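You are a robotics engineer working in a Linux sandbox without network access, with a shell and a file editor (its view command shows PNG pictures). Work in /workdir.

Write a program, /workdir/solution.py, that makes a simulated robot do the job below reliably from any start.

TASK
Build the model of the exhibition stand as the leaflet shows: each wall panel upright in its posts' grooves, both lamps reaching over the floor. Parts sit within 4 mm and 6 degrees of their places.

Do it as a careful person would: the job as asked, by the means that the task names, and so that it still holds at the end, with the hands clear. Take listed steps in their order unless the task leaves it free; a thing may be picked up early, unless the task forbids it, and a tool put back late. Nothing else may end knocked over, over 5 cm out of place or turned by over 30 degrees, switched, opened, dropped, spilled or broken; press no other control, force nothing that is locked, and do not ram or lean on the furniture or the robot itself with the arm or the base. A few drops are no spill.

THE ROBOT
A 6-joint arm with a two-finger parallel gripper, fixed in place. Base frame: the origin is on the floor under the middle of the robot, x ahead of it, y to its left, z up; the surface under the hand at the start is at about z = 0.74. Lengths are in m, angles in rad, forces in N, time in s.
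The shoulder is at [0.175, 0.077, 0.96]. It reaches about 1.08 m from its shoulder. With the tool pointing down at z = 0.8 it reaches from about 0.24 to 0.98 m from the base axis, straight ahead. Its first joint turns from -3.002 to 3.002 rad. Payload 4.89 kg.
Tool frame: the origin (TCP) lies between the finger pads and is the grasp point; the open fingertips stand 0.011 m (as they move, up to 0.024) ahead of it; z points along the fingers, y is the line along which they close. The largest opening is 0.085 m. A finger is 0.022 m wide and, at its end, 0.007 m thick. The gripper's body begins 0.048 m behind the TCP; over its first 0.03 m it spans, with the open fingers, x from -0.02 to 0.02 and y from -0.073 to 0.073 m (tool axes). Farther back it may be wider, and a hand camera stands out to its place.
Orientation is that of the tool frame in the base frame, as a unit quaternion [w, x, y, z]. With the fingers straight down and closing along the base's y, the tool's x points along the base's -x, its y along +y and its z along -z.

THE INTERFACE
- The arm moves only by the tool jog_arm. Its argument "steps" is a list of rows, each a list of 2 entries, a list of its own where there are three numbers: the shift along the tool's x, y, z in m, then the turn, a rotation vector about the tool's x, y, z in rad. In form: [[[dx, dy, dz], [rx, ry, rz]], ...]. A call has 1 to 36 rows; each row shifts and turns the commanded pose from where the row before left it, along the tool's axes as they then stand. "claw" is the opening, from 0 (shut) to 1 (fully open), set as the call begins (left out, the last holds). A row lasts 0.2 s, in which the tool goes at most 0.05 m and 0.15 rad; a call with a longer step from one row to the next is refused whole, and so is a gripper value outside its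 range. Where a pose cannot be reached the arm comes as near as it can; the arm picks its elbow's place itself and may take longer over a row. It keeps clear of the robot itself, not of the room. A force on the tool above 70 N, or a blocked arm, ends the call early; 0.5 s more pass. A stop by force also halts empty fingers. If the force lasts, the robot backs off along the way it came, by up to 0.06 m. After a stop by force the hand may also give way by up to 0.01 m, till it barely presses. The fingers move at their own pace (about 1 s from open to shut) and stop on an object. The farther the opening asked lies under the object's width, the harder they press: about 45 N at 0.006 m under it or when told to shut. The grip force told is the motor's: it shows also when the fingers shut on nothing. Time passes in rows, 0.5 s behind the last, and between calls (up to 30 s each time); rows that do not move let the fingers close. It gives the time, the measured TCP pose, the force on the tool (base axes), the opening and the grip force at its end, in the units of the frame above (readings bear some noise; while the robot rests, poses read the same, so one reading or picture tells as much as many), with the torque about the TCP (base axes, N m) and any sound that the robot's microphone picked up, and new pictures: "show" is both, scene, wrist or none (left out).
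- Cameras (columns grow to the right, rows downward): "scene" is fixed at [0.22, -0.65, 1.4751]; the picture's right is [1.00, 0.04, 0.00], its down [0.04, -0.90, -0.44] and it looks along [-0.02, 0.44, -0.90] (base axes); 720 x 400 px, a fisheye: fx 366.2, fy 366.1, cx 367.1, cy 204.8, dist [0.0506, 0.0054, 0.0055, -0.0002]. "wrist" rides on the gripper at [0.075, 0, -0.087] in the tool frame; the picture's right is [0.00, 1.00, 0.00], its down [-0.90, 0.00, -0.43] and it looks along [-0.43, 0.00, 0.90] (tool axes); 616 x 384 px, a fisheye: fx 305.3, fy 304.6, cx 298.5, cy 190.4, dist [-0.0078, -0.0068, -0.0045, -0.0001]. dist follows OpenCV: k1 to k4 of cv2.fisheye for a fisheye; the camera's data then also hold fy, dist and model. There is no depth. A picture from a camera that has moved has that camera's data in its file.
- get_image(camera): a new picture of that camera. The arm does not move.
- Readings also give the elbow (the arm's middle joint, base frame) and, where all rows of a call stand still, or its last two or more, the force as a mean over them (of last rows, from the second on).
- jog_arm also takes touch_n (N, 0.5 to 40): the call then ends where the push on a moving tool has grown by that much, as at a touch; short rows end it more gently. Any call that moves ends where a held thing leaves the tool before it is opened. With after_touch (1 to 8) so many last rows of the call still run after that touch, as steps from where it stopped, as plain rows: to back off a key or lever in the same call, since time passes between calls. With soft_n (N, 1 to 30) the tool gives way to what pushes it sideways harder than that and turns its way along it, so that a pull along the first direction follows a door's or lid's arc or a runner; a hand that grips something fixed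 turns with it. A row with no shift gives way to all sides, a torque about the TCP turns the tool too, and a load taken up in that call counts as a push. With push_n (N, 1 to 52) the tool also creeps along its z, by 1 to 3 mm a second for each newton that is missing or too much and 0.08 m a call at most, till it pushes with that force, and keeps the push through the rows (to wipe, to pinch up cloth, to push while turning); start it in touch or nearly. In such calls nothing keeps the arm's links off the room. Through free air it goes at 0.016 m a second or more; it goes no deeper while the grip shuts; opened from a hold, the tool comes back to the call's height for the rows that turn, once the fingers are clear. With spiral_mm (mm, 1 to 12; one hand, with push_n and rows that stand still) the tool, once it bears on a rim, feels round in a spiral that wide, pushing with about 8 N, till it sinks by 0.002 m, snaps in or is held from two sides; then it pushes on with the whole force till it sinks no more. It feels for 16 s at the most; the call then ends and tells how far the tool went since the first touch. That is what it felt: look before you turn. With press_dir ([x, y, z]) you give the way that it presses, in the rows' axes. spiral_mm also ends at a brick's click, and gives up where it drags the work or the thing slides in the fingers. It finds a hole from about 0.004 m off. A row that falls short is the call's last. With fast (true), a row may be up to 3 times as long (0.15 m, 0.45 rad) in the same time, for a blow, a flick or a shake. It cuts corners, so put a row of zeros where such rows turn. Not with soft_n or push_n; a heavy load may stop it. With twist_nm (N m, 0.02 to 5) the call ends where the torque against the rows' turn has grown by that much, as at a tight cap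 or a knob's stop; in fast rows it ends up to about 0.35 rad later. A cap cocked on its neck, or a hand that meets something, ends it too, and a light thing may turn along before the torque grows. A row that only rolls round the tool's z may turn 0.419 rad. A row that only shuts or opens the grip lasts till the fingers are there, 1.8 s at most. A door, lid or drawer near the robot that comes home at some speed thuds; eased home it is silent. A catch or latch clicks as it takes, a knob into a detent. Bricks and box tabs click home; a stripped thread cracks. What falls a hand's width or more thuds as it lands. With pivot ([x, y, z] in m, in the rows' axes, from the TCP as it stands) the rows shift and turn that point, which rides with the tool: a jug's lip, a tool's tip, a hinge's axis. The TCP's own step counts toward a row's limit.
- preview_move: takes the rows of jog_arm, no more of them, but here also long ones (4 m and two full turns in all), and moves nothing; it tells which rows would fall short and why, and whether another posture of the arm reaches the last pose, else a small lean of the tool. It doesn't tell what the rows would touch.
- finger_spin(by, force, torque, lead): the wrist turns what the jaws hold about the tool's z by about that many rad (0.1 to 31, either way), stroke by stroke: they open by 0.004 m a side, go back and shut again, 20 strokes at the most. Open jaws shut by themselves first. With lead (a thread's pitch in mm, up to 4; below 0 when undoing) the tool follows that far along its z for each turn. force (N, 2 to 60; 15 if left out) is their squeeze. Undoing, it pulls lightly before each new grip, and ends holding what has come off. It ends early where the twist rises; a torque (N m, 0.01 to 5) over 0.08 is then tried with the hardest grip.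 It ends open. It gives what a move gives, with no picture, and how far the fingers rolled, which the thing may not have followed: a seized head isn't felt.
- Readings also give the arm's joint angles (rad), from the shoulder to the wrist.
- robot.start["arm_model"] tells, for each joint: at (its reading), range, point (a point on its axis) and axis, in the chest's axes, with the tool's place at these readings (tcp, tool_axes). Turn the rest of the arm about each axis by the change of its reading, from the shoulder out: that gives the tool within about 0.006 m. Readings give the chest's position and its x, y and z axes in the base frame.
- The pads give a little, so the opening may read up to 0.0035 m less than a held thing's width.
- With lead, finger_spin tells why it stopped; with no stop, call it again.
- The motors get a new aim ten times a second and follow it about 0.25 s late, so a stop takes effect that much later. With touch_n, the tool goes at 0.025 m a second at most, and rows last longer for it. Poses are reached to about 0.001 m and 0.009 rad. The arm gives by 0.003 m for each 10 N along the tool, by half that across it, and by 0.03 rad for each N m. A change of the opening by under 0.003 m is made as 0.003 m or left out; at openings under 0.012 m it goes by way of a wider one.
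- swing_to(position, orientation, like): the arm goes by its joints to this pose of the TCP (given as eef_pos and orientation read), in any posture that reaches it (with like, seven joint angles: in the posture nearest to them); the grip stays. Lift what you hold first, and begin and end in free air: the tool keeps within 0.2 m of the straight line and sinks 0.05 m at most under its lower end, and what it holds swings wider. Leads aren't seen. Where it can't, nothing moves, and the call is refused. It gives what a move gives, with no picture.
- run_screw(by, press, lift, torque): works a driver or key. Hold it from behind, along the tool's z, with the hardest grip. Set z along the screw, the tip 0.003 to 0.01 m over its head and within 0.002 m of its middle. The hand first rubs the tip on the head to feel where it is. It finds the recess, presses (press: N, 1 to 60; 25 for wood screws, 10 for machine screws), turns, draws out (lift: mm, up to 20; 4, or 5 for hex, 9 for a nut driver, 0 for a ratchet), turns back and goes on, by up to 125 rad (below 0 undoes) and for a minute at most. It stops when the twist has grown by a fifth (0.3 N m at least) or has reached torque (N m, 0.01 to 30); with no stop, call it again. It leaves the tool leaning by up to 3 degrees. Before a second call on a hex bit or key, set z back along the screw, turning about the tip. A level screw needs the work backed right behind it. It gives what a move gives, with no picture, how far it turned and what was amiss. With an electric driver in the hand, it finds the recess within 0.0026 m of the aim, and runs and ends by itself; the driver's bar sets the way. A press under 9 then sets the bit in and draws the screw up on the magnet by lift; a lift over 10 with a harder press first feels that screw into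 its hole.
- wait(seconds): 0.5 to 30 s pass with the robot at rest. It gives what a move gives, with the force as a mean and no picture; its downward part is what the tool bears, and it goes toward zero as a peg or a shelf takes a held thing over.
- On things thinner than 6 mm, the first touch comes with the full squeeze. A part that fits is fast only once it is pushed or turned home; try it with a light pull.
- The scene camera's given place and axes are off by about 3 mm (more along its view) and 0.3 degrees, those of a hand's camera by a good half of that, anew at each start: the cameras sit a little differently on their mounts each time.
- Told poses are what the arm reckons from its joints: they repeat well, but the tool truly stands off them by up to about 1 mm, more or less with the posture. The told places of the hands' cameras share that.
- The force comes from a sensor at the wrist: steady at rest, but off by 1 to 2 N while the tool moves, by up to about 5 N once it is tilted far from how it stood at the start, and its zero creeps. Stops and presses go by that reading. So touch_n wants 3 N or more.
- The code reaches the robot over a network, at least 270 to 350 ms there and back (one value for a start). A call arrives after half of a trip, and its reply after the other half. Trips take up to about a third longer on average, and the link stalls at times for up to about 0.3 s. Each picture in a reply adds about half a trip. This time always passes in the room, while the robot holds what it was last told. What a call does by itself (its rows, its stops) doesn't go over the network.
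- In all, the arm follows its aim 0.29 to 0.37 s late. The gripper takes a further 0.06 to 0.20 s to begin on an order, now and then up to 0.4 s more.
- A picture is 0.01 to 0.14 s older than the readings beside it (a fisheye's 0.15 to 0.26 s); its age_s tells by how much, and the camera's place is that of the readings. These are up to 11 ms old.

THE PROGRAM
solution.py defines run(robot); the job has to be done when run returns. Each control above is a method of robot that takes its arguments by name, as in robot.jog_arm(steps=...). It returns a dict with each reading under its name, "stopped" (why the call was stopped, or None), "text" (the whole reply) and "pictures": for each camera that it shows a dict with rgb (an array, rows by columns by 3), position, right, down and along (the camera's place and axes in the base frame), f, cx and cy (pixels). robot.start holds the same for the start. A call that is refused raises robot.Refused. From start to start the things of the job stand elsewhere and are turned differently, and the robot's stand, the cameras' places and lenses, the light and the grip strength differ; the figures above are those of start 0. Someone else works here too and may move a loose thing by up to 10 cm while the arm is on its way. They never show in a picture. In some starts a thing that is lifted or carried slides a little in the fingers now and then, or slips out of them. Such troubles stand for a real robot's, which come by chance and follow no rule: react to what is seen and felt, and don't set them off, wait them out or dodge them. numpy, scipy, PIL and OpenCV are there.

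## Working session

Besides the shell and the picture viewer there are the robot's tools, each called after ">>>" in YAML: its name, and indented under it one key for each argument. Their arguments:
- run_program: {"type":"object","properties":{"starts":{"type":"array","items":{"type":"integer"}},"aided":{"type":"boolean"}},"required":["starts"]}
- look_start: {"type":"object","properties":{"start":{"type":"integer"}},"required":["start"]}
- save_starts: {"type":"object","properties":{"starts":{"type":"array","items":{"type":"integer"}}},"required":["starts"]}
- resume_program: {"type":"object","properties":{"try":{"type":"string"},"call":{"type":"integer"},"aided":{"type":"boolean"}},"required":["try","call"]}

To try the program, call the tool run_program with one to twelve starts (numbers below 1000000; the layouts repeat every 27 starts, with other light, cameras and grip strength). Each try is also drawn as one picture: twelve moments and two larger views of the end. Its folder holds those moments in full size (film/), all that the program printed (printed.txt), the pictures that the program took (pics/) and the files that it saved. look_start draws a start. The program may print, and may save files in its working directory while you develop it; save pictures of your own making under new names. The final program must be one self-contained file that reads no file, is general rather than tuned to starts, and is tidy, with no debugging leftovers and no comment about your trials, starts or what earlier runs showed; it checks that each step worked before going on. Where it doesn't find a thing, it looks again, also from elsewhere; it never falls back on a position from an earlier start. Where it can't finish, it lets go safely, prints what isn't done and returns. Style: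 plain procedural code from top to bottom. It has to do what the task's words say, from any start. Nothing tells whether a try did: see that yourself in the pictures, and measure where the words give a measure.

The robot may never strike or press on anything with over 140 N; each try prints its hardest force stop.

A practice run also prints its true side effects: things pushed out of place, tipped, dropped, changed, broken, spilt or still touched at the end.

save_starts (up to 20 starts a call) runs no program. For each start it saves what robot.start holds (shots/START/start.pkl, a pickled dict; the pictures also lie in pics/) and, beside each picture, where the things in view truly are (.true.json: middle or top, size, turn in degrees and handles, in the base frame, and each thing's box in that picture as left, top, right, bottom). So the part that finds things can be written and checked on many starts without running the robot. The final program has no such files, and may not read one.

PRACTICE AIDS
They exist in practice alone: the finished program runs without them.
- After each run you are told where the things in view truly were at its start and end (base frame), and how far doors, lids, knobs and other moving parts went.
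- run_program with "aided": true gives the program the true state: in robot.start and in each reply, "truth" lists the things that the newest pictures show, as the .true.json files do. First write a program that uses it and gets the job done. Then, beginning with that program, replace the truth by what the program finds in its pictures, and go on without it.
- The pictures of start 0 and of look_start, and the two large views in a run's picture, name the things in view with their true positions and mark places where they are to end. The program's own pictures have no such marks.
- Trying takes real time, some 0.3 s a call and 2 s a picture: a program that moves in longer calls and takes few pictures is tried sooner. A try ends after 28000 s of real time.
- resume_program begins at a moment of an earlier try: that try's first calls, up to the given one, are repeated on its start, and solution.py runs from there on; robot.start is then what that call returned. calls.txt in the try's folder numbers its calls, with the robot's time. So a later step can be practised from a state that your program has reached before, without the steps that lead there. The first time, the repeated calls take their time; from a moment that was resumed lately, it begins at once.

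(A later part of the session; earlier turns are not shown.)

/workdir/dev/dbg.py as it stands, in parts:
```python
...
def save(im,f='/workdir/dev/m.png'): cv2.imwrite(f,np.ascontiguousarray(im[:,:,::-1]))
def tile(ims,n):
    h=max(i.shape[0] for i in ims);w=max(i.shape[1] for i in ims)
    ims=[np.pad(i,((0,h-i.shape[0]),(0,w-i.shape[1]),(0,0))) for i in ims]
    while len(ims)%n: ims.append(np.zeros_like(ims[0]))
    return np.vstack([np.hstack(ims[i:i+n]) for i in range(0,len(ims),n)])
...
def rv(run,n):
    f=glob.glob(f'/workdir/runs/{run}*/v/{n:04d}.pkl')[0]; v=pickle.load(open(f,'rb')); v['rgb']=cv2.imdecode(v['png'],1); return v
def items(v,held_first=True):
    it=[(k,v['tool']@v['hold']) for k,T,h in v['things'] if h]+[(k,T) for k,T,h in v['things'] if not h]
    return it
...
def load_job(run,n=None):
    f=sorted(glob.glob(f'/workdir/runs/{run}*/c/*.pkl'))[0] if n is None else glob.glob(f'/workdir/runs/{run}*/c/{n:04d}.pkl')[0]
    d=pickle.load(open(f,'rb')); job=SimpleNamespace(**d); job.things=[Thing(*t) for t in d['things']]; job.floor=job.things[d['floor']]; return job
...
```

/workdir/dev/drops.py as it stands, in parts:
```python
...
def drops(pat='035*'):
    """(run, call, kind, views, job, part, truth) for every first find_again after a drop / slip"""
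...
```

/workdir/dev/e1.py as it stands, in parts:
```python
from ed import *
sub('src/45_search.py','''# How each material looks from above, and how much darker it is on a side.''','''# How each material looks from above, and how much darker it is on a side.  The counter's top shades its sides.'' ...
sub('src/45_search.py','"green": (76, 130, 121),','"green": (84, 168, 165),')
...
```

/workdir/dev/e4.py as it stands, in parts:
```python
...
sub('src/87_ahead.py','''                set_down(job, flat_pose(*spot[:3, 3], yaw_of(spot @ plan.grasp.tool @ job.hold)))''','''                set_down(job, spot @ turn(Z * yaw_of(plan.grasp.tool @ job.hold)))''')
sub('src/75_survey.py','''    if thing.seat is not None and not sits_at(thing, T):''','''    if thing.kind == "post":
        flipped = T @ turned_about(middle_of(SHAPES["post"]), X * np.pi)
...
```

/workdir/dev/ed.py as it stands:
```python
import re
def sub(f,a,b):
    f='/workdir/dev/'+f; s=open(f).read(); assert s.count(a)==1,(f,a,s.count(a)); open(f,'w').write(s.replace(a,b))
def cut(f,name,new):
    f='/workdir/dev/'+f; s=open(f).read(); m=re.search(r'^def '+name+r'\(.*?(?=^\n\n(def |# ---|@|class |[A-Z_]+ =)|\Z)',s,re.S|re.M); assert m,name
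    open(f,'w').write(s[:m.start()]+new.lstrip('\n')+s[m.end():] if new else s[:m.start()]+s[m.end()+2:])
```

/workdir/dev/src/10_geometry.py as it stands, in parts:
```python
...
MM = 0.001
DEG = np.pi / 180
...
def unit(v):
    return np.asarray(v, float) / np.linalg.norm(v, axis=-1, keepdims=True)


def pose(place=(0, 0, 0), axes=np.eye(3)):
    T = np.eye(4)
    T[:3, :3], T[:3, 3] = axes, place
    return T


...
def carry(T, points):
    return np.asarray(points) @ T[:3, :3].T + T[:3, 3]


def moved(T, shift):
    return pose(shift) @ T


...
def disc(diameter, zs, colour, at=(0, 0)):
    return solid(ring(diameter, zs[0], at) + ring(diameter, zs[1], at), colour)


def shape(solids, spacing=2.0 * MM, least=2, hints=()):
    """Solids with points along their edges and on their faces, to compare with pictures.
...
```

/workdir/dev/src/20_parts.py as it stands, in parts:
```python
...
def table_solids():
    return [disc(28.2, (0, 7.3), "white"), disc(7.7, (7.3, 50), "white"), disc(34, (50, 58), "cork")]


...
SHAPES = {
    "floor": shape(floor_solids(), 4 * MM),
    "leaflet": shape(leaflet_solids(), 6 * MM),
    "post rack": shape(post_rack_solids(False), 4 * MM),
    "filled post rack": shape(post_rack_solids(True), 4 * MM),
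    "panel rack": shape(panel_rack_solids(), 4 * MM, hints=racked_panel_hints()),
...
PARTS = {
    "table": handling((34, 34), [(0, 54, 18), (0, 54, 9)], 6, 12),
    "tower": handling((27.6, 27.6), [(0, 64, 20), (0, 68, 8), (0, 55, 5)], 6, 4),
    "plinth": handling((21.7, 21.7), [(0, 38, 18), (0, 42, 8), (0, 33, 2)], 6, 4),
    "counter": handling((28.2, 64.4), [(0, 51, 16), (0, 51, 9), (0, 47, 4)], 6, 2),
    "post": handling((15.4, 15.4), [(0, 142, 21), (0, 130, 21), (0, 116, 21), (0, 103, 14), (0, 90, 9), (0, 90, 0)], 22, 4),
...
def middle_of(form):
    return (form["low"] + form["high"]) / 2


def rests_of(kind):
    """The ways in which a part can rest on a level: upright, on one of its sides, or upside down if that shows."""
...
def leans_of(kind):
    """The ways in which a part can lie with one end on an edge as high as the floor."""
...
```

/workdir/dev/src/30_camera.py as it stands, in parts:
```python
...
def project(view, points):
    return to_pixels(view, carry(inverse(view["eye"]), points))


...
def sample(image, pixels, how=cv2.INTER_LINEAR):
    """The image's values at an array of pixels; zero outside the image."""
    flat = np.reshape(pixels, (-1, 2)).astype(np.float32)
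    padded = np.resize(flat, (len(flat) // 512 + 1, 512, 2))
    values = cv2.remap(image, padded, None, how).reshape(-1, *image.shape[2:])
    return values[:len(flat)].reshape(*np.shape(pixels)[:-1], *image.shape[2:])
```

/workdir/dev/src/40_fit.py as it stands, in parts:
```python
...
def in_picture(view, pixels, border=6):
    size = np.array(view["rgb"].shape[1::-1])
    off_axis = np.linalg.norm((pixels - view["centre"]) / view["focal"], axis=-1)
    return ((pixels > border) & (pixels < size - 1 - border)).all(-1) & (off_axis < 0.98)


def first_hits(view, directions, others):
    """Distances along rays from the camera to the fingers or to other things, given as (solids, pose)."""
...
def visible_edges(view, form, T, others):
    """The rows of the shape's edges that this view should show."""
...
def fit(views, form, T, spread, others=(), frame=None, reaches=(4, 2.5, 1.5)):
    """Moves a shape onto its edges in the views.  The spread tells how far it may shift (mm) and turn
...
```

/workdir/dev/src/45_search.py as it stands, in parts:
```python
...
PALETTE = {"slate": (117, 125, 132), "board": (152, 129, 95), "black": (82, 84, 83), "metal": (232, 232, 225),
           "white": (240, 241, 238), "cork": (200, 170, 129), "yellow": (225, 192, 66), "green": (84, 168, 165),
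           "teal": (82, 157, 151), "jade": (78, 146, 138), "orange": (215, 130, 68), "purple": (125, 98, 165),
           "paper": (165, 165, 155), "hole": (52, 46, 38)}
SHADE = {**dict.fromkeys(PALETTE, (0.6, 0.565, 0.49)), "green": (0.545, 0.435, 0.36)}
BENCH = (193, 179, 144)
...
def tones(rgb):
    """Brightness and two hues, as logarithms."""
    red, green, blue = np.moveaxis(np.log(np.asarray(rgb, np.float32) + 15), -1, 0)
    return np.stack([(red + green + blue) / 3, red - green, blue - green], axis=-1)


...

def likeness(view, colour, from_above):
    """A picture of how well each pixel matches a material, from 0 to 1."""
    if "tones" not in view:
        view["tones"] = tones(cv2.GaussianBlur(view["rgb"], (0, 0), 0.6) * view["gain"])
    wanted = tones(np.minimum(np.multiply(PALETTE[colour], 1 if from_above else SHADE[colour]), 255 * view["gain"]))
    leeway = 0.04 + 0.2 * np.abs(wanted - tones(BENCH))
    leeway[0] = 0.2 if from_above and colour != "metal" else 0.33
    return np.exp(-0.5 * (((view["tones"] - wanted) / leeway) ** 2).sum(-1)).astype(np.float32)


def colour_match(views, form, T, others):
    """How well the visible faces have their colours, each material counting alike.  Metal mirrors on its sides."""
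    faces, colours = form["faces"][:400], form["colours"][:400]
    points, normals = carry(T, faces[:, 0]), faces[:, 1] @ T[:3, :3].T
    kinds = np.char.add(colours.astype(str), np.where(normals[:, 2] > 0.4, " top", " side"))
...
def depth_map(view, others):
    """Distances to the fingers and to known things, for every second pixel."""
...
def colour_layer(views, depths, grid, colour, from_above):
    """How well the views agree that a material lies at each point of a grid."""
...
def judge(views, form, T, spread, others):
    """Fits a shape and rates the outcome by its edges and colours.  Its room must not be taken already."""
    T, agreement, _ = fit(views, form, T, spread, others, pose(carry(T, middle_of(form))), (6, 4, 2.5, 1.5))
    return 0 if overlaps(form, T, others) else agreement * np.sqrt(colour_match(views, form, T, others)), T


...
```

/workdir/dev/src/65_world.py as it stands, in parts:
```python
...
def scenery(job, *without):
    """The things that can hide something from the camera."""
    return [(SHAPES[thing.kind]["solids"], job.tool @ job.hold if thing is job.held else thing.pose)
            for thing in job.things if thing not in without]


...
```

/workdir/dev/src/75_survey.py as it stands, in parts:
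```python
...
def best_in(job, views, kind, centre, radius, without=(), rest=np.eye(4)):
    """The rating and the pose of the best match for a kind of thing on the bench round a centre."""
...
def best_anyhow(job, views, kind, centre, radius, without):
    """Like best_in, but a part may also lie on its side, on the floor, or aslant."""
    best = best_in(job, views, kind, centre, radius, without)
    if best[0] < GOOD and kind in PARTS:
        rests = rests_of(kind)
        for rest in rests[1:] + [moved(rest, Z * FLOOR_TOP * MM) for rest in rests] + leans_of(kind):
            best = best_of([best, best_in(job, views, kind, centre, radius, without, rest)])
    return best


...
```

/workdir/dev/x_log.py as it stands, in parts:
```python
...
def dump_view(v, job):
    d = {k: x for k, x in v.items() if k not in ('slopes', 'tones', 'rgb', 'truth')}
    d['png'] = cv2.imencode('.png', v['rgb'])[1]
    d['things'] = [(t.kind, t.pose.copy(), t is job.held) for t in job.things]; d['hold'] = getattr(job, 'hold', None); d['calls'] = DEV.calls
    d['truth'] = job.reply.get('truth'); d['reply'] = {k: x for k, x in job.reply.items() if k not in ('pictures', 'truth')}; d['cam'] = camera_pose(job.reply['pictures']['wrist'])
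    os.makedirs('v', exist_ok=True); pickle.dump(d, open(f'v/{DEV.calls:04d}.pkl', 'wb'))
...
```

```bash
cd /workdir/dev; tail -qn1 ../runs/035*/log.txt; ls -la --time-style=full-iso ../runs/035*/log.txt; cat > t92.py <<'E'
from drops import *
import time
for run,n,kind,views,job,part,tr in drops('03[45]*'):
    if not any(a in f'{run}:{n}' for a in sys.argv[1:]): continue
    middle=carry(part.pose,middle_of(SHAPES[kind])); rests=rests_of(kind); t=time.time()
    print(run,n,kind,tr and (tr['centre'],tr['yaw'],tr['tilt']))
    for rest in rests+[moved(r,Z*.028) for r in rests]+leans_of(kind):
        r,T=best_in(job,views,kind,middle,0.2,[part],rest)
        if T is not None:
            c=carry(T,middle_of(SHAPES[kind])); _,a,cnt=fit(views,SHAPES[kind],T,(1,1,1,1,1,1),scenery(job,part),None,(1.5,))
            print('   ',round(r,2),'agree',round(a,2),cnt,'col',round(colour_match(views,SHAPES[kind],T,scenery(job,part)),2),c.round(3),round(np.arccos(T[2,2])/DEG),'err',round(np.linalg.norm(c-tr['centre'])*1e3))
    print(time.time()-t)
E
OMP_NUM_THREADS=1 python3 t92.py 350:58 350:270 351:150 352:76
```

```text
[527] END 2884
[999] END 2950
[427] END 2205
[683] END 3377
-rw-r--r-- 1 agent agent 37696 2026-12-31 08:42:43.318318230 +0000 ../runs/035_start350/log.txt
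-rw-r--r-- 1 agent agent 31941 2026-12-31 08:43:49.622320653 +0000 ../runs/035_start351/log.txt
-rw-r--r-- 1 agent agent 29854 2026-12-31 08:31:24.666293426 +0000 ../runs/035_start352/log.txt
-rw-r--r-- 1 agent agent 42266 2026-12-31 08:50:56.990336273 +0000 ../runs/035_start353/log.txt
035_start350 58 table ([0.498, 0.577, 0.784], -121.0, 86)
    0.14 agree 0.33 49 col 0.17 [0.666 0.426 0.769] 0 err 226
    0.14 agree 0.32 123 col 0.19 [0.603 0.791 0.75 ] 84 err 241
    0.16 agree 0.34 114 col 0.19 [0.638 0.742 0.788] 154 err 216
    0.14 agree 0.24 82 col 0.34 [0.288 0.742 0.79 ] 4 err 267
    0.29 agree 0.63 328 col 0.22 [0.497 0.577 0.783] 86 err 1
    0.15 agree 0.32 117 col 0.26 [0.538 0.791 0.794] 166 err 218
26.762368202209473
035_start350 270 post ([0.575, 0.559, 0.777], 134.0, 91)
    0.32 agree 0.51 186 col 0.41 [0.768 0.69  0.817] 0 err 237
    0.41 agree 0.56 102 col 0.55 [0.591 0.56  0.752] 91 err 29
    0.37 agree 0.54 224 col 0.46 [0.733 0.657 0.851] 2 err 200
    0.55 agree 0.66 452 col 0.69 [0.576 0.56  0.777] 89 err 1
    0.46 agree 0.69 41 col 0.49 [0.794 0.749 0.759] 79 err 290
    0.64 agree 0.77 30 col 0.53 [0.794 0.749 0.757] 102 err 291
24.85664463043213
035_start351 150 post ([0.515, -0.563, 0.748], 68.0, 90)
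    0.19 agree 0.25 60 col 0.55 [ 0.553 -0.664  0.815] 0 err 127
    0.55 agree 0.66 533 col 0.67 [ 0.517 -0.563  0.75 ] 90 err 2
    0.24 agree 0.33 150 col 0.51 [ 0.552 -0.648  0.853] 1 err 140
    0.46 agree 0.56 156 col 0.66 [ 0.522 -0.749  0.765] 90 err 187
    0.6 agree 0.71 139 col 0.73 [ 0.535 -0.76   0.764] 79 err 198
    0.6 agree 0.71 139 col 0.72 [ 0.535 -0.76   0.764] 101 err 198
18.566919803619385
035_start352 76 table ([0.543, 0.486, 0.784], -148.0, 86)
    0.12 agree 0.31 86 col 0.15 [0.632 0.438 0.771] 0 err 102
    0.21 agree 0.42 8 col 0.21 [0.608 0.709 0.76 ] 102 err 233
    0.14 agree 0.29 85 col 0.19 [0.486 0.754 0.768] 179 err 275
    0.12 agree 0.27 111 col 0.2 [0.376 0.703 0.792] 3 err 274
    0.29 agree 0.63 331 col 0.21 [0.543 0.486 0.783] 86 err 1
    0.29 agree 0.77 33 col 0.17 [0.584 0.734 0.785] 173 err 251
26.254947662353516
```

```bash
cd /workdir/dev; cat > t93.py <<'E'
from dbg import *
ims=[]
for run,n,c in [('035_start350',300,(190,110,370,310)),('035_start350',342,(130,40,450,330)),('035_start352',323,(160,110,330,330)),('035_start350',59,(200,120,360,280)),('035_start350',271,(230,90,470,260))]:
    v=rv(run,n); im=v['rgb'][c[1]:c[3],c[0]:c[2]]; z=520/max(im.shape[:2]); ims.append(cv2.resize(im,None,fx=z,fy=z,interpolation=cv2.INTER_CUBIC))
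v=rv('035_start353',479); ims.append(cv2.resize(v['rgb'],None,fx=.84,fy=.84))
save(tile(ims,3))
E
python3 t93.py
```

```text
(no output)
```

View /workdir/dev/m.png

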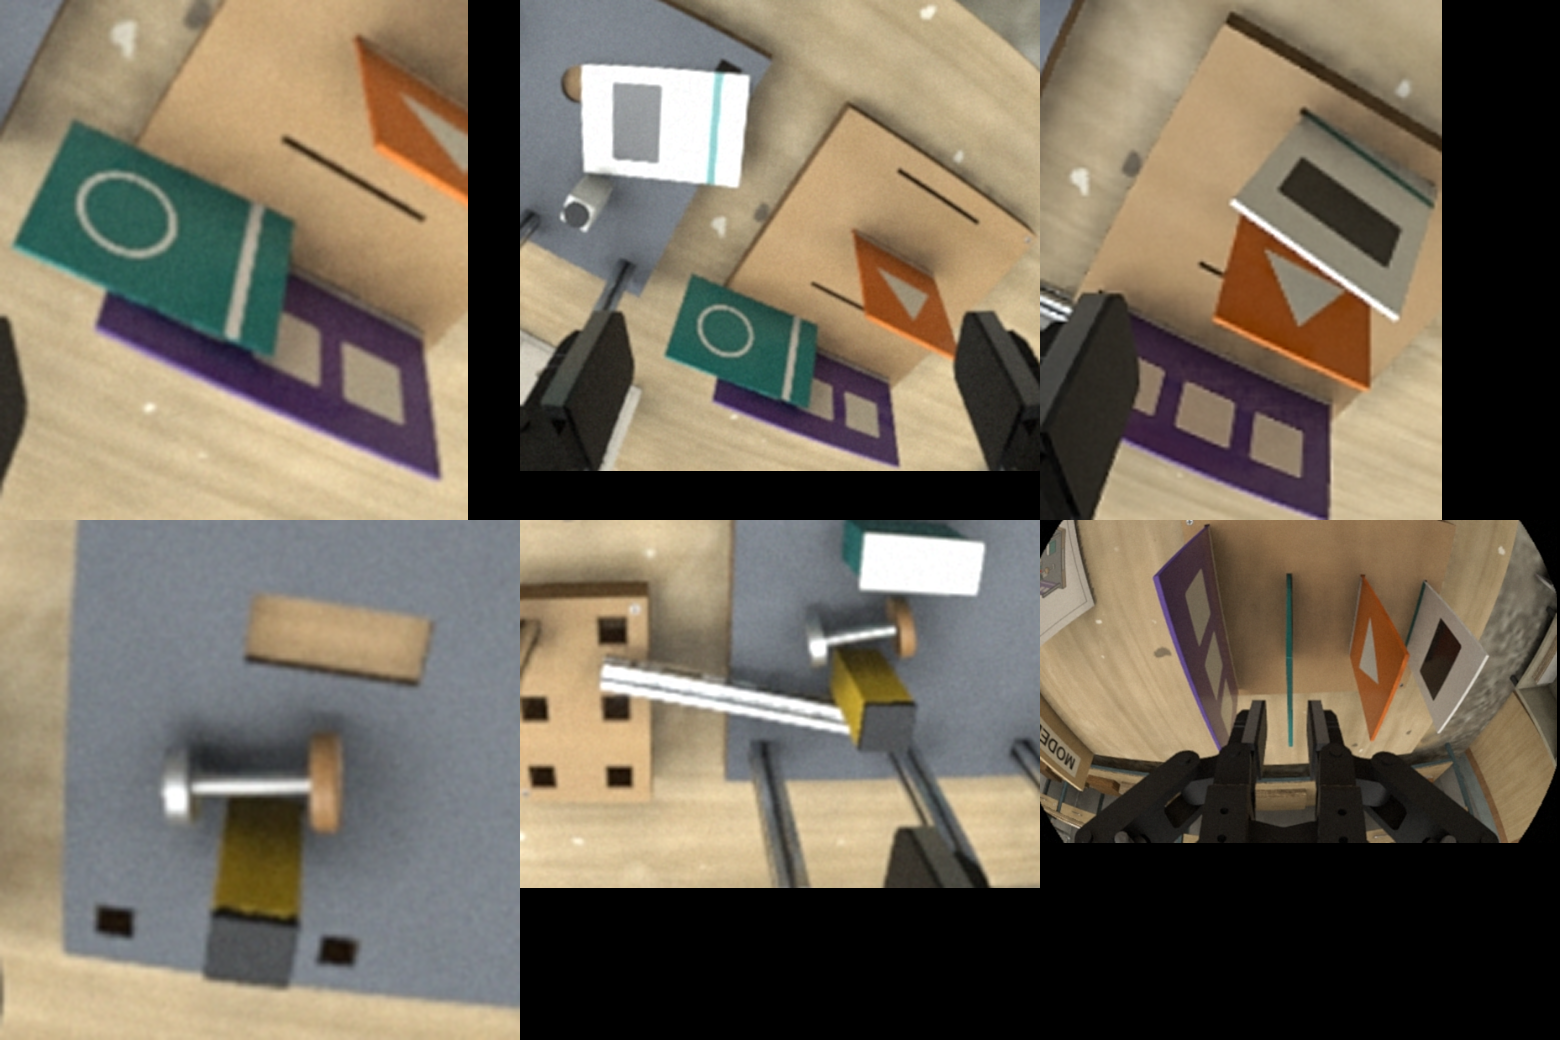

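```bash
cd /workdir/dev; cat > e2.py <<'E'
from ed import *
cut('src/20_parts.py','leans_of','')
sub('src/20_parts.py','''[disc(28.2, (0, 7.3), "white"), disc(7.7, (7.3, 50), "white"), disc(34, (50, 58), "cork")]''','''[disc(28.2, (0, 7.3), "white"), disc(7.7, (7.3, 50), "white"), disc(34, (50, 58), "cork")]''')
s=open('src/45_search.py').read()
s+='''

def slanted_poses(views, form, centre, radius, others):
    """Poses at any slant in which a shape of one colour has that colour inside its edges and not outside.
    They are bred from random ones, whose lowest corners lie on the bench or about as high as the floor."""
    chance = np.random.default_rng(0)
    depths, colour = [depth_map(view, others) for view in views], form["colours"][0]
    edges = chance.permutation(form["edges"])[:40]
    probes = np.array([edges[:, 0] + way * 3.5 * MM * (edges[:, 2] + edges[:, 3]) for way in (-1, 1)]) - middle_of(form)
    corners = np.array(list(itertools.product(*zip(form["low"], form["high"])))) - middle_of(form)
    places = centre + chance.uniform(-radius, radius, (150000, 3))
    axes = Rotation.random(len(places), random_state=chance).as_matrix()
    glance = np.maximum(*[colour_layer(views, depths, places * (1, 1, 0) + Z * (centre[2] + 0.04), colour, top) for top in (0, 1)])
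    return
'''
E
cat > t94.py <<'E'
from drops import *
import time
def slanted_poses(views, form, centre, radius, others, N=30000, G=24, K=600, L=8):
    chance = np.random.default_rng(0)
    depths, colour = [depth_map(view, others) for view in views], form["colours"][0]
    edges = chance.permutation(form["edges"])[:32]
    probes = np.vstack([edges[:, 0] + way * 3.5 * MM * (edges[:, 2] + edges[:, 3]) for way in (-1, 1)]) - middle_of(form)
    half = (form["high"] - form["low"]) / 2
    def merit(places, axes):
        points = places[:, None] + probes @ axes.transpose(0, 2, 1)
        match = np.maximum(*[colour_layer(views, depths, points, colour, top) for top in (False, True)])
        return match.reshape(len(places), 2, -1).mean(2) @ (1, -0.8)
    def rested(places, axes):
        lowest = centre[2] + np.abs(axes[:, 2]) @ half
        places[:, 2] = np.clip(places[:, 2], lowest, lowest + 0.032)
        return places, axes
    places, axes = rested(centre + chance.uniform(-radius, radius, (N, 3)), Rotation.random(N, random_state=chance).as_matrix())
    merits = merit(places, axes)
    for count, size in zip(np.geomspace(K*4, K/6, G).astype(int), np.geomspace(1, 0.1, G)):
        keep = np.argsort(-merits)[:count]
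        places, axes, merits = places[keep], axes[keep], merits[keep]
        for _ in range(K*L//count):
            new = rested(places + chance.normal(0, 0.012 * size, (count, 3)), Rotation.from_rotvec(chance.normal(0, 0.25 * size, (count, 3))).as_matrix() @ axes)
            m = merit(*new); better = m > merits
            places[better], axes[better], merits[better] = new[0][better], new[1][better], m[better]
    found = []
    for k in np.argsort(-merits):
        T = pose(places[k], axes[k]) @ pose(-middle_of(form))
        if all(np.linalg.norm(places[k] - p) > 0.006 for _, p, _ in found): found.append((merits[k], places[k], T))
    return found[:10]
if __name__=='__main__':
  print({k:len(SHAPES[k]['edges']) for k in PARTS})
  for run,n,kind,views,job,part,tr in drops('03[45]*'):
    if not any(a in f'{run}:{n}:{kind}' for a in sys.argv[1:]) or not tr: continue
    middle=carry(part.pose,middle_of(SHAPES[kind])); t=time.time(); form=SHAPES[kind]; others=scenery(job,part)
    if n==270 and '351' in run: tr['centre']=[0.399,-0.577,0.77]
    print(run,n,kind,tr and (tr['centre'],tr['yaw'],tr['tilt']))
    F=slanted_poses(views,form,np.r_[middle[:2],job.level],0.2,others); t1=time.time()-t
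    for m,p,T in F:
        r,U=judge(views,form,T,(8,8,8,8,8,8),others); c=carry(U,middle_of(form)); shown=sum(len(visible_edges(v,form,U,others)) for v in views)/len(form['edges'])
        print('   merit',round(m,2),'err',round(np.linalg.norm(p-tr['centre'])*1e3),'-> rating',round(r,2),'shown',round(shown,2),'err',round(np.linalg.norm(c-tr['centre'])*1e3),'tilt',round(np.arccos(U[2,2])/DEG))
    print(round(t1),round(time.time()-t))
E
(OMP_NUM_THREADS=1 python3 t94.py panel > o1.txt &  OMP_NUM_THREADS=1 python3 t94.py 351:270 350:270 351:150 351:995 352:423 > o2.txt; wait); cat o1.txt o2.txt
```

```text
{'table': 720, 'tower': 292, 'plinth': 272, 'counter': 332, 'post': 736, 'teal panel': 200, 'white panel': 200, 'orange panel': 200, 'purple panel': 232, 'lamp': 380, 'beam': 464}
034_start348 225 white panel ([0.187, 0.821, 0.763], -135.0, 90)
   merit 0.58 err 3 -> rating 0.6 shown 1.43 err 1 tilt 90
   merit 0.49 err 24 -> rating 0.35 shown 1.33 err 24 tilt 90
   merit 0.45 err 25 -> rating 0.26 shown 1.7 err 23 tilt 86
   merit 0.44 err 10 -> rating 0.63 shown 1.41 err 1 tilt 90
   merit 0.42 err 27 -> rating 0.25 shown 1.87 err 26 tilt 90
   merit 0.42 err 20 -> rating 0.2 shown 1.54 err 19 tilt 86
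   merit 0.42 err 34 -> rating 0.22 shown 1.44 err 34 tilt 90
   merit 0.41 err 36 -> rating 0.05 shown 1.79 err 36 tilt 96
   merit 0.41 err 57 -> rating 0.04 shown 1.56 err 60 tilt 6
   merit 0.41 err 32 -> rating 0.22 shown 1.86 err 32 tilt 90
24 25
035_start350 299 teal panel ([0.306, 0.869, 0.803], -131.0, 90)
   merit 0.19 err 3 -> rating 0.25 shown 1.39 err 2 tilt 90
   merit 0.18 err 30 -> rating 0.06 shown 1.73 err 32 tilt 8
   merit 0.18 err 26 -> rating 0.01 shown 1.33 err 28 tilt 25
   merit 0.17 err 46 -> rating 0.05 shown 1.75 err 45 tilt 7
   merit 0.17 err 20 -> rating 0.09 shown 1.58 err 24 tilt 91
   merit 0.16 err 38 -> rating 0.08 shown 1.77 err 37 tilt 29
   merit 0.16 err 32 -> rating 0.01 shown 2.02 err 30 tilt 70
   merit 0.16 err 35 -> rating 0.02 shown 1.71 err 34 tilt 74
   merit 0.16 err 35 -> rating 0.1 shown 1.82 err 35 tilt 89
   merit 0.16 err 39 -> rating 0.04 shown 1.88 err 40 tilt 15
24 25
035_start350 341 white panel ([0.322, 0.692, 0.769], 69.0, 90)
   merit 0.75 err 1 -> rating 0.67 shown 1.86 err 2 tilt 90
   merit 0.64 err 27 -> rating 0.42 shown 1.67 err 24 tilt 90
   merit 0.59 err 7 -> rating 0.68 shown 1.86 err 2 tilt 90
   merit 0.58 err 36 -> rating 0.28 shown 1.61 err 30 tilt 90
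   merit 0.54 err 20 -> rating 0.35 shown 2.07 err 17 tilt 89
   merit 0.54 err 7 -> rating 0.71 shown 1.86 err 2 tilt 90
   merit 0.53 err 33 -> rating 0.35 shown 1.79 err 35 tilt 90
   merit 0.51 err 39 -> rating 0.33 shown 1.79 err 39 tilt 91
   merit 0.5 err 29 -> rating 0.28 shown 1.69 err 25 tilt 61
   merit 0.49 err 29 -> rating 0.16 shown 1.58 err 27 tilt 92
24 25
035_start351 319 white panel ([0.475, -0.465, 0.827], 42.0, 9)
   merit 0.31 err 95 -> rating 0.15 shown 1.35 err 97 tilt 27
   merit 0.29 err 100 -> rating 0.18 shown 1.25 err 104 tilt 48
   merit 0.28 err 117 -> rating 0.15 shown 1.46 err 116 tilt 166
   merit 0.28 err 130 -> rating 0.06 shown 1.6 err 133 tilt 82
   merit 0.27 err 100 -> rating 0.14 shown 1.51 err 100 tilt 89
   merit 0.27 err 120 -> rating 0.06 shown 1.44 err 121 tilt 142
   merit 0.27 err 142 -> rating 0.08 shown 1.49 err 140 tilt 97
   merit 0.27 err 178 -> rating 0.05 shown 1.39 err 177 tilt 92
   merit 0.27 err 242 -> rating 0.04 shown 0.92 err 240 tilt 110
   merit 0.26 err 71 -> rating 0.13 shown 1.22 err 75 tilt 35
24 25
035_start352 322 white panel ([0.213, 0.725, 0.812], -46.0, 14)
   merit 0.35 err 25 -> rating 0.31 shown 2.0 err 25 tilt 15
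   merit 0.32 err 3 -> rating 0.6 shown 1.61 err 1 tilt 166
   merit 0.32 err 16 -> rating 0.2 shown 1.99 err 15 tilt 17
   merit 0.29 err 22 -> rating 0.09 shown 1.85 err 23 tilt 34
   merit 0.29 err 8 -> rating 0.05 shown 1.58 err 6 tilt 148
   merit 0.28 err 31 -> rating 0.18 shown 1.62 err 30 tilt 167
   merit 0.28 err 14 -> rating 0.09 shown 1.67 err 14 tilt 156
   merit 0.27 err 12 -> rating 0.18 shown 1.8 err 12 tilt 170
   merit 0.26 err 27 -> rating 0.1 shown 2.1 err 28 tilt 19
   merit 0.26 err 15 -> rating 0.12 shown 1.77 err 15 tilt 163
27 28
035_start353 522 orange panel ([0.212, 0.32, 0.001], -24.0, 90)
   merit 0.08 err 887 -> rating 0.0 shown 1.58 err 888 tilt 155
   merit 0.06 err 899 -> rating 0.0 shown 1.4 err 899 tilt 26
   merit 0.06 err 856 -> rating 0.0 shown 1.53 err 855 tilt 155
   merit 0.06 err 873 -> rating 0.0 shown 1.49 err 871 tilt 159
   merit 0.05 err 896 -> rating 0.0 shown 1.7 err 899 tilt 158
   merit 0.05 err 853 -> rating 0.0 shown 1.82 err 854 tilt 30
   merit 0.04 err 865 -> rating 0.0 shown 1.36 err 859 tilt 29
   merit 0.04 err 858 -> rating 0.0 shown 1.62 err 859 tilt 75
   merit 0.04 err 895 -> rating 0.0 shown 1.29 err 897 tilt 30
   merit 0.04 err 881 -> rating 0.0 shown 1.58 err 879 tilt 113
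24 25
{'table': 720, 'tower': 292, 'plinth': 272, 'counter': 332, 'post': 736, 'teal panel': 200, 'white panel': 200, 'orange panel': 200, 'purple panel': 232, 'lamp': 380, 'beam': 464}
035_start350 270 post ([0.575, 0.559, 0.777], 134.0, 91)
   merit 0.36 err 3 -> rating 0.55 shown 0.91 err 1 tilt 89
   merit 0.34 err 33 -> rating 0.38 shown 0.84 err 30 tilt 89
   merit 0.32 err 20 -> rating 0.34 shown 0.93 err 18 tilt 94
   merit 0.31 err 45 -> rating 0.29 shown 0.78 err 44 tilt 104
   merit 0.31 err 34 -> rating 0.38 shown 0.9 err 34 tilt 90
   merit 0.3 err 253 -> rating 0.29 shown 0.65 err 255 tilt 29
   merit 0.3 err 274 -> rating 0.0 shown 0.36 err 266 tilt 11
   merit 0.3 err 15 -> rating 0.33 shown 0.82 err 18 tilt 103
   merit 0.29 err 42 -> rating 0.23 shown 0.82 err 47 tilt 74
   merit 0.29 err 291 -> rating 0 shown 0.25 err 293 tilt 94
24 25
035_start351 150 post ([0.515, -0.563, 0.748], 68.0, 90)
   merit 0.34 err 92 -> rating 0.13 shown 0.85 err 92 tilt 142
   merit 0.34 err 94 -> rating 0.11 shown 1.05 err 90 tilt 150
   merit 0.33 err 159 -> rating 0.23 shown 0.79 err 160 tilt 148
   merit 0.33 err 153 -> rating 0.13 shown 0.68 err 158 tilt 136
   merit 0.33 err 157 -> rating 0 shown 0.8 err 153 tilt 154
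   merit 0.32 err 116 -> rating 0.15 shown 0.83 err 113 tilt 145
   merit 0.32 err 126 -> rating 0.17 shown 0.71 err 129 tilt 139
   merit 0.31 err 173 -> rating 0 shown 0.9 err 175 tilt 146
   merit 0.3 err 174 -> rating 0.2 shown 0.62 err 173 tilt 151
   merit 0.29 err 179 -> rating 0.17 shown 0.63 err 179 tilt 149
23 24
035_start351 270 post ([0.399, -0.577, 0.77], 68.0, 90)
   merit 0.35 err 173 -> rating 0.23 shown 0.57 err 175 tilt 151
   merit 0.34 err 172 -> rating 0.23 shown 0.53 err 172 tilt 140
   merit 0.31 err 171 -> rating 0.19 shown 0.43 err 170 tilt 159
   merit 0.3 err 164 -> rating 0.3 shown 0.62 err 167 tilt 30
   merit 0.28 err 160 -> rating 0.18 shown 0.8 err 158 tilt 153
   merit 0.28 err 159 -> rating 0.16 shown 0.6 err 160 tilt 140
   merit 0.28 err 149 -> rating 0.2 shown 0.63 err 150 tilt 141
   merit 0.27 err 138 -> rating 0.17 shown 0.39 err 144 tilt 143
   merit 0.27 err 95 -> rating 0.09 shown 0.79 err 98 tilt 56
   merit 0.27 err 167 -> rating 0.24 shown 0.63 err 170 tilt 23
24 26
035_start351 995 beam ([0.353, -0.329, 0.774], 111.0, 90)
   merit 0.28 err 5 -> rating 0.33 shown 1.78 err 1 tilt 89
   merit 0.27 err 141 -> rating 0.03 shown 0.63 err 142 tilt 54
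   merit 0.25 err 115 -> rating 0.02 shown 0.82 err 117 tilt 47
   merit 0.23 err 122 -> rating 0.05 shown 0.84 err 123 tilt 88
   merit 0.22 err 11 -> rating 0.1 shown 1.85 err 10 tilt 67
   merit 0.22 err 174 -> rating 0.02 shown 0.86 err 173 tilt 99
   merit 0.21 err 19 -> rating 0.11 shown 1.78 err 17 tilt 116
   merit 0.2 err 128 -> rating 0 shown 0.49 err 127 tilt 130
   merit 0.2 err 130 -> rating 0 shown 0.5 err 131 tilt 82
   merit 0.2 err 136 -> rating 0.04 shown 0.58 err 137 tilt 54
24 25
035_start352 423 beam ([0.423, 0.461, 0.771], 161.0, 103)
   merit 0.23 err 93 -> rating 0.03 shown 1.02 err 92 tilt 85
   merit 0.23 err 196 -> rating 0.07 shown 0.43 err 201 tilt 81
   merit 0.23 err 13 -> rating 0.19 shown 1.53 err 9 tilt 112
   merit 0.22 err 104 -> rating 0.02 shown 0.87 err 100 tilt 81
   merit 0.22 err 24 -> rating 0.09 shown 1.54 err 21 tilt 11
   merit 0.22 err 192 -> rating 0 shown 0.23 err 188 tilt 93
   merit 0.22 err 75 -> rating 0.08 shown 1.53 err 75 tilt 90
   merit 0.21 err 152 -> rating 0.02 shown 0.78 err 151 tilt 116
   merit 0.21 err 133 -> rating 0.04 shown 0.7 err 132 tilt 106
   merit 0.21 err 242 -> rating 0.07 shown 0.86 err 243 tilt 44
26 27
```

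```bash
cd /workdir/dev; cat > t95.py <<'E'
from dbg import *
import collections
acc=collections.defaultdict(list)
def rgbs(v,form,T,others):
    faces,colours=form['faces'][:800],form['colours'][:800]
    points,normals=carry(T,faces[:,0]),faces[:,1]@T[:3,:3].T
    kinds=np.char.add(colours.astype(str),np.where(normals[:,2]>0.4,' top',' side'))
    sight,pixels=points-v['eye'][:3,3],project(v,points)
    shown=in_picture(v,pixels)&((unit(sight)*normals).sum(1)<-0.25)
    shown&=first_hits(v,unit(sight),[(form['solids'],T),*others])>np.linalg.norm(sight,axis=1)
    t=sample(v['rgb'],pixels)*v['gain']
    return {k:np.median(t[shown&(kinds==k)],0) for k in set(kinds[shown]) if (shown&(kinds==k)).sum()>6}
for run in ['034_start34%d'%k for k in (0,1,2,4,5,6,7)]+['035_start35%d'%k for k in range(4)]:
    job=load_job(run)
    for n in range(2,10):
        try: v=rv(run,n)
        except IndexError: continue
        v['gain']=job.gain; v['eye']=v['tool']@job.mount
        for t in job.things:
            if t.kind in PARTS and t.kind!='post':
                for k,c in rgbs(v,SHAPES[t.kind],t.pose,scenery(job,t)).items(): acc[t.kind,k].append(c)
for (kind,k),c in sorted(acc.items()):
    m=k.split()[0]; want=np.multiply(PALETTE[m],1 if k.endswith('top') else SHADE[m])
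    d=tones(np.array(c))-tones(want)
    print(f'{kind:13s}{k:12s}',len(c),np.median(c,0).round(),want.round(),np.median(d,0).round(2),d.std(0).round(2))
from drops import drops
for run,n,kind,views,job,part,tr in drops('03[45]*'):
    if not any(a in f'{run}:{n}' for a in ('350:58','352:76','353:106','351:995','350:89','351:28','351:72')): continue
    r,T=max((best_in(job,views,kind,np.array(tr['centre']),0.03,[part],moved(rest,Z*h)) for rest in rests_of(kind)[1:2] for h in (0,.028)),key=lambda p:p[0])
    print(run,n,kind,round(r,2),[{k:c.round().tolist() for k,c in rgbs(v,SHAPES[kind],T,scenery(job,part)).items()} for v in views[:2]])
E
OMP_NUM_THREADS=1 python3 t95.py
```

```text
beam         teal side    47 [57. 85. 74.] [49. 89. 74.] [0.02 0.19 0.01] [0.1  0.16 0.04]
beam         teal top     56 [ 85. 160. 156.] [ 82 157 151] [0.03 0.04 0.01] [0.05 0.06 0.01]
counter      green side   42 [43. 69. 57.] [46. 73. 59.] [-0.05 -0.01  0.02] [0.1  0.13 0.03]
counter      white side   24 [158. 169. 160.] [144. 136. 117.] [ 0.18 -0.1   0.1 ] [0.1  0.02 0.02]
counter      white top    53 [251. 257. 257.] [240 241 238] [ 0.06 -0.01  0.01] [0.05 0.01 0.01]
lamp         black side   118 [54. 50. 41.] [49. 47. 41.] [ 0.04  0.03 -0.05] [0.19 0.02 0.04]
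lamp         black top    115 [88. 91. 89.] [82 84 83] [ 0.06 -0.    0.01] [0.08 0.02 0.04]
lamp         metal side   73 [184. 179. 162.] [139. 131. 110.] [ 0.3  -0.03  0.08] [0.12 0.01 0.03]
lamp         metal top    102 [207. 204. 195.] [232 232 225] [-0.13  0.01 -0.02] [0.11 0.02 0.03]
orange panel orange side  73 [139.  81.  41.] [129.  73.  33.] [ 0.09 -0.02  0.04] [0.13 0.07 0.1 ]
plinth       black side   14 [153. 156. 152.] [49. 47. 41.] [ 1.02 -0.05  0.08] [0.09 0.01 0.01]
plinth       black top    46 [88. 91. 92.] [82 84 83] [ 0.07 -0.    0.02] [0.06 0.02 0.02]
plinth       white side   43 [135. 130. 109.] [144. 136. 117.] [-0.06 -0.02 -0.02] [0.1  0.02 0.03]
plinth       white top    48 [211. 212. 201.] [240 241 238] [-0.13  0.   -0.04] [0.08 0.01 0.02]
purple panel purple side  62 [70. 57. 68.] [75. 55. 81.] [-0.06 -0.07 -0.19] [0.11 0.06 0.09]
purple panel purple top   48 [114.  96. 131.] [125  98 165] [-0.1  -0.07 -0.22] [0.16 0.02 0.1 ]
table        cork side    45 [141. 115.  82.] [120.  96.  63.] [ 0.18 -0.02  0.06] [0.1  0.04 0.06]
table        cork top     47 [205. 173. 131.] [200 170 129] [0.02 0.01 0.  ] [0.05 0.01 0.01]
table        white side   47 [145. 142. 129.] [144. 136. 117.] [ 0.04 -0.03  0.06] [0.09 0.02 0.04]
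table        white top    49 [232. 235. 231.] [240 241 238] [-0.03 -0.   -0.01] [0.09 0.01 0.02]
teal panel   jade side    76 [60. 78. 61.] [47. 82. 68.] [ 0.02  0.23 -0.03] [0.13 0.11 0.02]
tower        black side   46 [85. 73. 36.] [49. 47. 41.] [ 0.24  0.1  -0.44] [0.13 0.03 0.1 ]
tower        black top    54 [86. 89. 90.] [82 84 83] [ 0.05 -0.    0.01] [0.1  0.01 0.02]
tower        yellow side  54 [131. 105.  29.] [135. 108.  32.] [-0.05 -0.   -0.05] [0.11 0.02 0.17]
white panel  white side   61 [148. 136. 116.] [144. 136. 117.] [ 0.01 -0.   -0.02] [0.18 0.02 0.04]
035_start350 58 table 0.29 [{np.str_('white top'): [187.0, 189.0, 187.0], np.str_('white side'): [79.0, 81.0, 79.0], np.str_('cork side'): [98.0, 79.0, 57.0], np.str_('cork top'): [168.0, 134.0, 97.0]}, {np.str_('white top'): [152.0, 160.0, 156.0], np.str_('white side'): [80.0, 85.0, 89.0], np.str_('cork side'): [73.0, 58.0, 41.0], np.str_('cork top'): [145.0, 115.0, 82.0]}]
035_start350 89 counter 0.58 [{np.str_('green top'): [80.0, 164.0, 162.0], np.str_('white top'): [198.0, 220.0, 219.0], np.str_('white side'): [90.0, 94.0, 86.0]}, {np.str_('green side'): [30.0, 83.0, 81.0], np.str_('green top'): [73.0, 165.0, 162.0], np.str_('white top'): [214.0, 232.0, 231.0]}]
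035_start351 28 plinth 0.59 [{np.str_('white top'): [234.0, 241.0, 244.0], np.str_('white side'): [110.0, 102.0, 84.0]}, {np.str_('black top'): [114.0, 114.0, 101.0], np.str_('white top'): [224.0, 229.0, 233.0], np.str_('white side'): [105.0, 98.0, 82.0]}]
035_start351 72 tower 0.43 [{np.str_('yellow top'): [233.0, 214.0, 96.0], np.str_('black top'): [90.0, 88.0, 72.0], np.str_('yellow side'): [146.0, 128.0, 45.0]}, {np.str_('yellow top'): [235.0, 218.0, 77.0], np.str_('black top'): [84.0, 80.0, 62.0], np.str_('black side'): [71.0, 62.0, 36.0], np.str_('yellow side'): [162.0, 134.0, 45.0]}]
035_start351 995 beam 0.32 [{np.str_('teal top'): [128.0, 186.0, 184.0]}, {np.str_('teal side'): [41.0, 84.0, 74.0], np.str_('teal top'): [124.0, 192.0, 190.0]}]
035_start352 76 table 0.29 [{np.str_('white top'): [133.0, 136.0, 129.0], np.str_('white side'): [80.0, 80.0, 74.0], np.str_('cork top'): [178.0, 152.0, 114.0]}, {np.str_('white top'): [125.0, 128.0, 125.0], np.str_('white side'): [83.0, 89.0, 89.0], np.str_('cork top'): [187.0, 150.0, 101.0]}]
035_start353 106 table 0.39 [{np.str_('white top'): [149.0, 157.0, 154.0], np.str_('white side'): [75.0, 78.0, 81.0], np.str_('cork side'): [93.0, 75.0, 54.0], np.str_('cork top'): [164.0, 135.0, 97.0]}, {np.str_('white top'): [193.0, 202.0, 202.0], np.str_('white side'): [84.0, 84.0, 82.0], np.str_('cork side'): [106.0, 85.0, 60.0], np.str_('cork top'): [196.0, 161.0, 124.0]}]
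```

```bash
cd /workdir/dev; cat t88.py; cat > e3.py <<'E'
from ed import *
cut('src/20_parts.py','leans_of','')
sub('src/20_parts.py','''[disc(28.2, (0, 7.3), "white"), disc(7.7, (7.3, 50), "white"), disc(34, (50, 58), "cork")]''','''[disc(28.2, (0, 7.3), "metal"), disc(7.7, (7.3, 50), "metal"), disc(34, (50, 58), "cork")]''')
sub('src/75_survey.py',' + leans_of(kind):',':')
cut('src/45_search.py','likeness','''
def likeness(view, colour, from_above):
    """A picture of how well each pixel matches a material, from 0 to 1.  A strong hue may show stronger still."""
    if "tones" not in view:
        view["tones"] = tones(cv2.GaussianBlur(view["rgb"], (0, 0), 0.6) * view["gain"])
    if (colour, from_above) not in view:
        wanted = tones(np.minimum(np.multiply(PALETTE[colour], 1 if from_above else SHADE[colour]), 255 * view["gain"]))
        contrast, off = wanted - tones(BENCH), view["tones"] - wanted
        leeway = 0.04 + 0.2 * np.abs(contrast)
        leeway[0] = 0.2 if from_above and colour != "metal" else 0.33
        stronger = (off * contrast > 0) & (np.abs(contrast) > (9, 0.3, 0.3))
        view[colour, from_above] = np.exp(-0.5 * ((off / leeway / (1 + 3 * stronger)) ** 2).sum(-1)).astype(np.float32)
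    return view[colour, from_above]
''')
E
python3 e3.py; sed -i "s/if k not in ('slopes', 'tones', 'rgb', 'truth')/if isinstance(k, str) and k not in ('slopes', 'tones', 'rgb', 'truth')/" x_log.py
cat > t94.py <<'E'
from drops import *
import time,os
def slanted_poses(views, form, centre, radius, others, N=40000, G=20, K=500, L=10, W=float(os.environ.get('W',1)), NP=int(os.environ.get('NP',48)), CELL=float(os.environ.get('CELL',.03))):
    chance = np.random.default_rng(0)
    depths, colour = [depth_map(view, others) for view in views], form["colours"][0]
    for v in views: v[colour,None]=np.maximum(likeness(v,colour,True),likeness(v,colour,False))
    edges = chance.permutation(form["edges"])[:NP]
    probes = np.vstack([edges[:, 0] + way * 3.5 * MM * (edges[:, 2] + edges[:, 3]) for way in (-1, 1)]) - middle_of(form)
    half = (form["high"] - form["low"]) / 2
    def merit(places, axes):
        points = places[:, None] + probes @ axes.transpose(0, 2, 1)
        return colour_layer(views, depths, points, colour, None).reshape(len(places), 2, -1).mean(2) @ (1, -W)
    def rested(places, axes):
        lowest = centre[2] + np.abs(axes[:, 2]) @ half
        places[:, 2] = np.clip(places[:, 2], lowest, lowest + 0.032)
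        return places, axes
    places, axes = rested(centre + chance.uniform(-radius, radius, (N, 3)), Rotation.random(N, random_state=chance).as_matrix())
    merits = merit(places, axes)
    for count, size in zip(np.geomspace(K*3, K/8, G).astype(int), np.geomspace(1, 0.1, G)):
        order = np.argsort(-merits)
        cells = np.floor(places[order,:2]/CELL) @ (1, 1000)
        rank = np.zeros(len(order)); 
        for c in np.unique(cells): rank[cells==c]=np.arange((cells==c).sum())
        keep = order[np.argsort(-merits[order]/(1+rank*8/count*2),kind='stable')[:count]]
        places, axes, merits = places[keep], axes[keep], merits[keep]
        for _ in range(K*L//count):
            new = rested(places + chance.normal(0, 0.012 * size, (count, 3)), Rotation.from_rotvec(chance.normal(0, 0.25 * size, (count, 3))).as_matrix() @ axes)
            m = merit(*new); better = m > merits
            places[better], axes[better], merits[better] = new[0][better], new[1][better], m[better]
    return [(merits[k], places[k], pose(places[k], axes[k]) @ pose(-middle_of(form))) for k in np.argsort(-merits)]
if __name__=='__main__':
  for run,n,kind,views,job,part,tr in drops('03[45]*'):
    if not any(a in f'{run}:{n}:{kind}' for a in sys.argv[1:]) or not tr or n==522: continue
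    middle=carry(part.pose,middle_of(SHAPES[kind])); t=time.time(); form=SHAPES[kind]; others=scenery(job,part)
    if n==270 and '351' in run: tr['centre']=[0.399,-0.577,0.77]
    print(run,n,kind,tr and (tr['centre'],tr['yaw'],tr['tilt']))
    F=slanted_poses(views,form,np.r_[middle[:2],job.level],0.2,others); t1=time.time()-t; R=[]
    for k,(m,p,T) in enumerate(F):
        r,U=judge(views,form,T,(8,8,8,8,8,8),others); c=carry(U,middle_of(form)); shown=sum(len(visible_edges(v,form,U,others)) for v in views)/len(form['edges'])
        R.append((r,f'   #{k} merit {m:.2f} err {np.linalg.norm(p-tr["centre"])*1e3:.0f} -> rating {r:.2f} shown {shown:.2f} err {np.linalg.norm(c-tr["centre"])*1e3:.0f} tilt {np.arccos(U[2,2])/DEG:.0f}'))
    for r,l in sorted(R)[::-1][:3]: print(l)
    print('  ',round(t1),round(time.time()-t),'nearest',round(min(np.linalg.norm(p-tr['centre']) for m,p,T in F)*1e3))
E
(OMP_NUM_THREADS=1 python3 t94.py panel > o1.txt &  OMP_NUM_THREADS=1 python3 t94.py 351:270 350:270 351:150 351:995 352:423 > o2.txt; wait); cat o1.txt o2.txt
```

```text
"""offline survey against truth: t88.py K(0: as is, else exposure) k n runglob..."""
from dbg import *
import dbg,time
K=float(sys.argv[1]); runs=[r.split('/')[-1] for r in sorted(sum((glob.glob(f'/workdir/runs/{p}') for p in sys.argv[4:]),[]))][int(sys.argv[2])::int(sys.argv[3])]
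last=[]
_b=dbg.best_in
def b(*a,**k):
    r=_b(*a,**k); last.append(r[0]); return r
dbg.best_in=b
for run in runs:
    try: job,V=survey_job(run)
    except Exception as e: print(run,'no survey'); continue
    t=time.time()
    tr={}
    for f in sorted(glob.glob(f'/workdir/runs/{run}/v/*.pkl'))[:16]:
        for u in pickle.load(open(f,'rb'))['truth'] or []:
            if u['name'] in KIND: tr.setdefault(KIND[u['name']],set()).add(tuple(u['centre']))
    job.gain=slate_gain(V,job.floor.pose)
    if K:
        k=K*job.gain.mean()
        for v in V: v['rgb']=np.clip(v['rgb']*k,0,255).astype(np.uint8)
        job.gain=slate_gain(V,job.floor.pose)
    for v in V: v['gain']=job.gain
    o=[]
    for kind in ["leaflet", "post rack", "panel rack"] + LOOSE:
        n=len(job.things); note(job,V,kind,.33); s=f'{kind[:5]} {last[-1]:.2f}'
        if len(job.things)==n: s+='!!'
        for th in job.things[n:]:
            true=[np.array(c) for c in tr.get(th.kind,[])]+[carry(u.pose,middle_of(SHAPES[u.kind])) for u in job.true if u.kind==th.kind and th.kind in('lamp','leaflet')]
            if true and min(np.linalg.norm((carry(th.pose,middle_of(SHAPES[th.kind]))-c)[:2]) for c in true)>.006: s+='?'
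        o.append(s)
    print(run[-3:],*o,round(time.time()-t),flush=True)
034_start348 225 white panel ([0.187, 0.821, 0.763], -135.0, 90)
   #4 merit 0.57 err 2 -> rating 0.64 shown 1.44 err 1 tilt 90
   #1 merit 0.59 err 1 -> rating 0.64 shown 1.43 err 1 tilt 90
   #6 merit 0.54 err 1 -> rating 0.63 shown 1.43 err 1 tilt 90
   6 11 nearest 1
035_start350 299 teal panel ([0.306, 0.869, 0.803], -131.0, 90)
   #2 merit 0.19 err 2 -> rating 0.33 shown 1.67 err 1 tilt 90
   #1 merit 0.19 err 1 -> rating 0.25 shown 1.70 err 1 tilt 89
   #13 merit 0.15 err 12 -> rating 0.21 shown 1.29 err 11 tilt 84
   5 11 nearest 1
035_start350 341 white panel ([0.322, 0.692, 0.769], 69.0, 90)
   #8 merit 0.66 err 1 -> rating 0.71 shown 1.86 err 2 tilt 90
   #7 merit 0.66 err 2 -> rating 0.71 shown 1.86 err 2 tilt 90
   #4 merit 0.68 err 1 -> rating 0.68 shown 1.86 err 2 tilt 90
   5 10 nearest 1
035_start351 319 white panel ([0.475, -0.465, 0.827], 42.0, 9)
   #8 merit 0.21 err 125 -> rating 0.21 shown 1.48 err 125 tilt 94
   #53 merit 0.15 err 112 -> rating 0.18 shown 1.62 err 111 tilt 77
   #37 merit 0.17 err 76 -> rating 0.17 shown 1.61 err 74 tilt 155
   5 10 nearest 29
035_start352 322 white panel ([0.213, 0.725, 0.812], -46.0, 14)
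   #4 merit 0.24 err 23 -> rating 0.33 shown 1.92 err 21 tilt 73
   #1 merit 0.30 err 16 -> rating 0.28 shown 2.10 err 20 tilt 13
   #0 merit 0.36 err 13 -> rating 0.28 shown 1.92 err 10 tilt 167
   6 10 nearest 13
035_start350 270 post ([0.575, 0.559, 0.777], 134.0, 91)
   #2 merit 0.29 err 3 -> rating 0.56 shown 0.92 err 1 tilt 89
   #1 merit 0.30 err 4 -> rating 0.56 shown 0.91 err 1 tilt 91
   #0 merit 0.32 err 5 -> rating 0.53 shown 0.93 err 1 tilt 91
   6 13 nearest 3
035_start351 150 post ([0.515, -0.563, 0.748], 68.0, 90)
   #18 merit 0.19 err 209 -> rating 0.49 shown 0.29 err 209 tilt 74
   #17 merit 0.20 err 207 -> rating 0.40 shown 0.51 err 206 tilt 118
   #46 merit 0.16 err 69 -> rating 0.27 shown 0.80 err 70 tilt 87
   5 12 nearest 30
035_start351 270 post ([0.399, -0.577, 0.77], 68.0, 90)
   #0 merit 0.22 err 170 -> rating 0.35 shown 0.39 err 175 tilt 136
   #48 merit 0.13 err 119 -> rating 0.28 shown 0.68 err 116 tilt 27
   #28 merit 0.14 err 102 -> rating 0.27 shown 0.87 err 105 tilt 78
   6 12 nearest 30
035_start351 995 beam ([0.353, -0.329, 0.774], 111.0, 90)
   #0 merit 0.28 err 3 -> rating 0.37 shown 1.79 err 1 tilt 89
   #3 merit 0.24 err 3 -> rating 0.23 shown 1.80 err 1 tilt 3
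   #2 merit 0.25 err 5 -> rating 0.18 shown 1.87 err 2 tilt 45
   7 13 nearest 3
035_start352 423 beam ([0.423, 0.461, 0.771], 161.0, 103)
   #16 merit 0.21 err 84 -> rating 0.24 shown 1.38 err 83 tilt 73
   #1 merit 0.26 err 12 -> rating 0.21 shown 1.68 err 11 tilt 139
   #2 merit 0.26 err 12 -> rating 0.20 shown 1.71 err 12 tilt 139
   6 12 nearest 12
```

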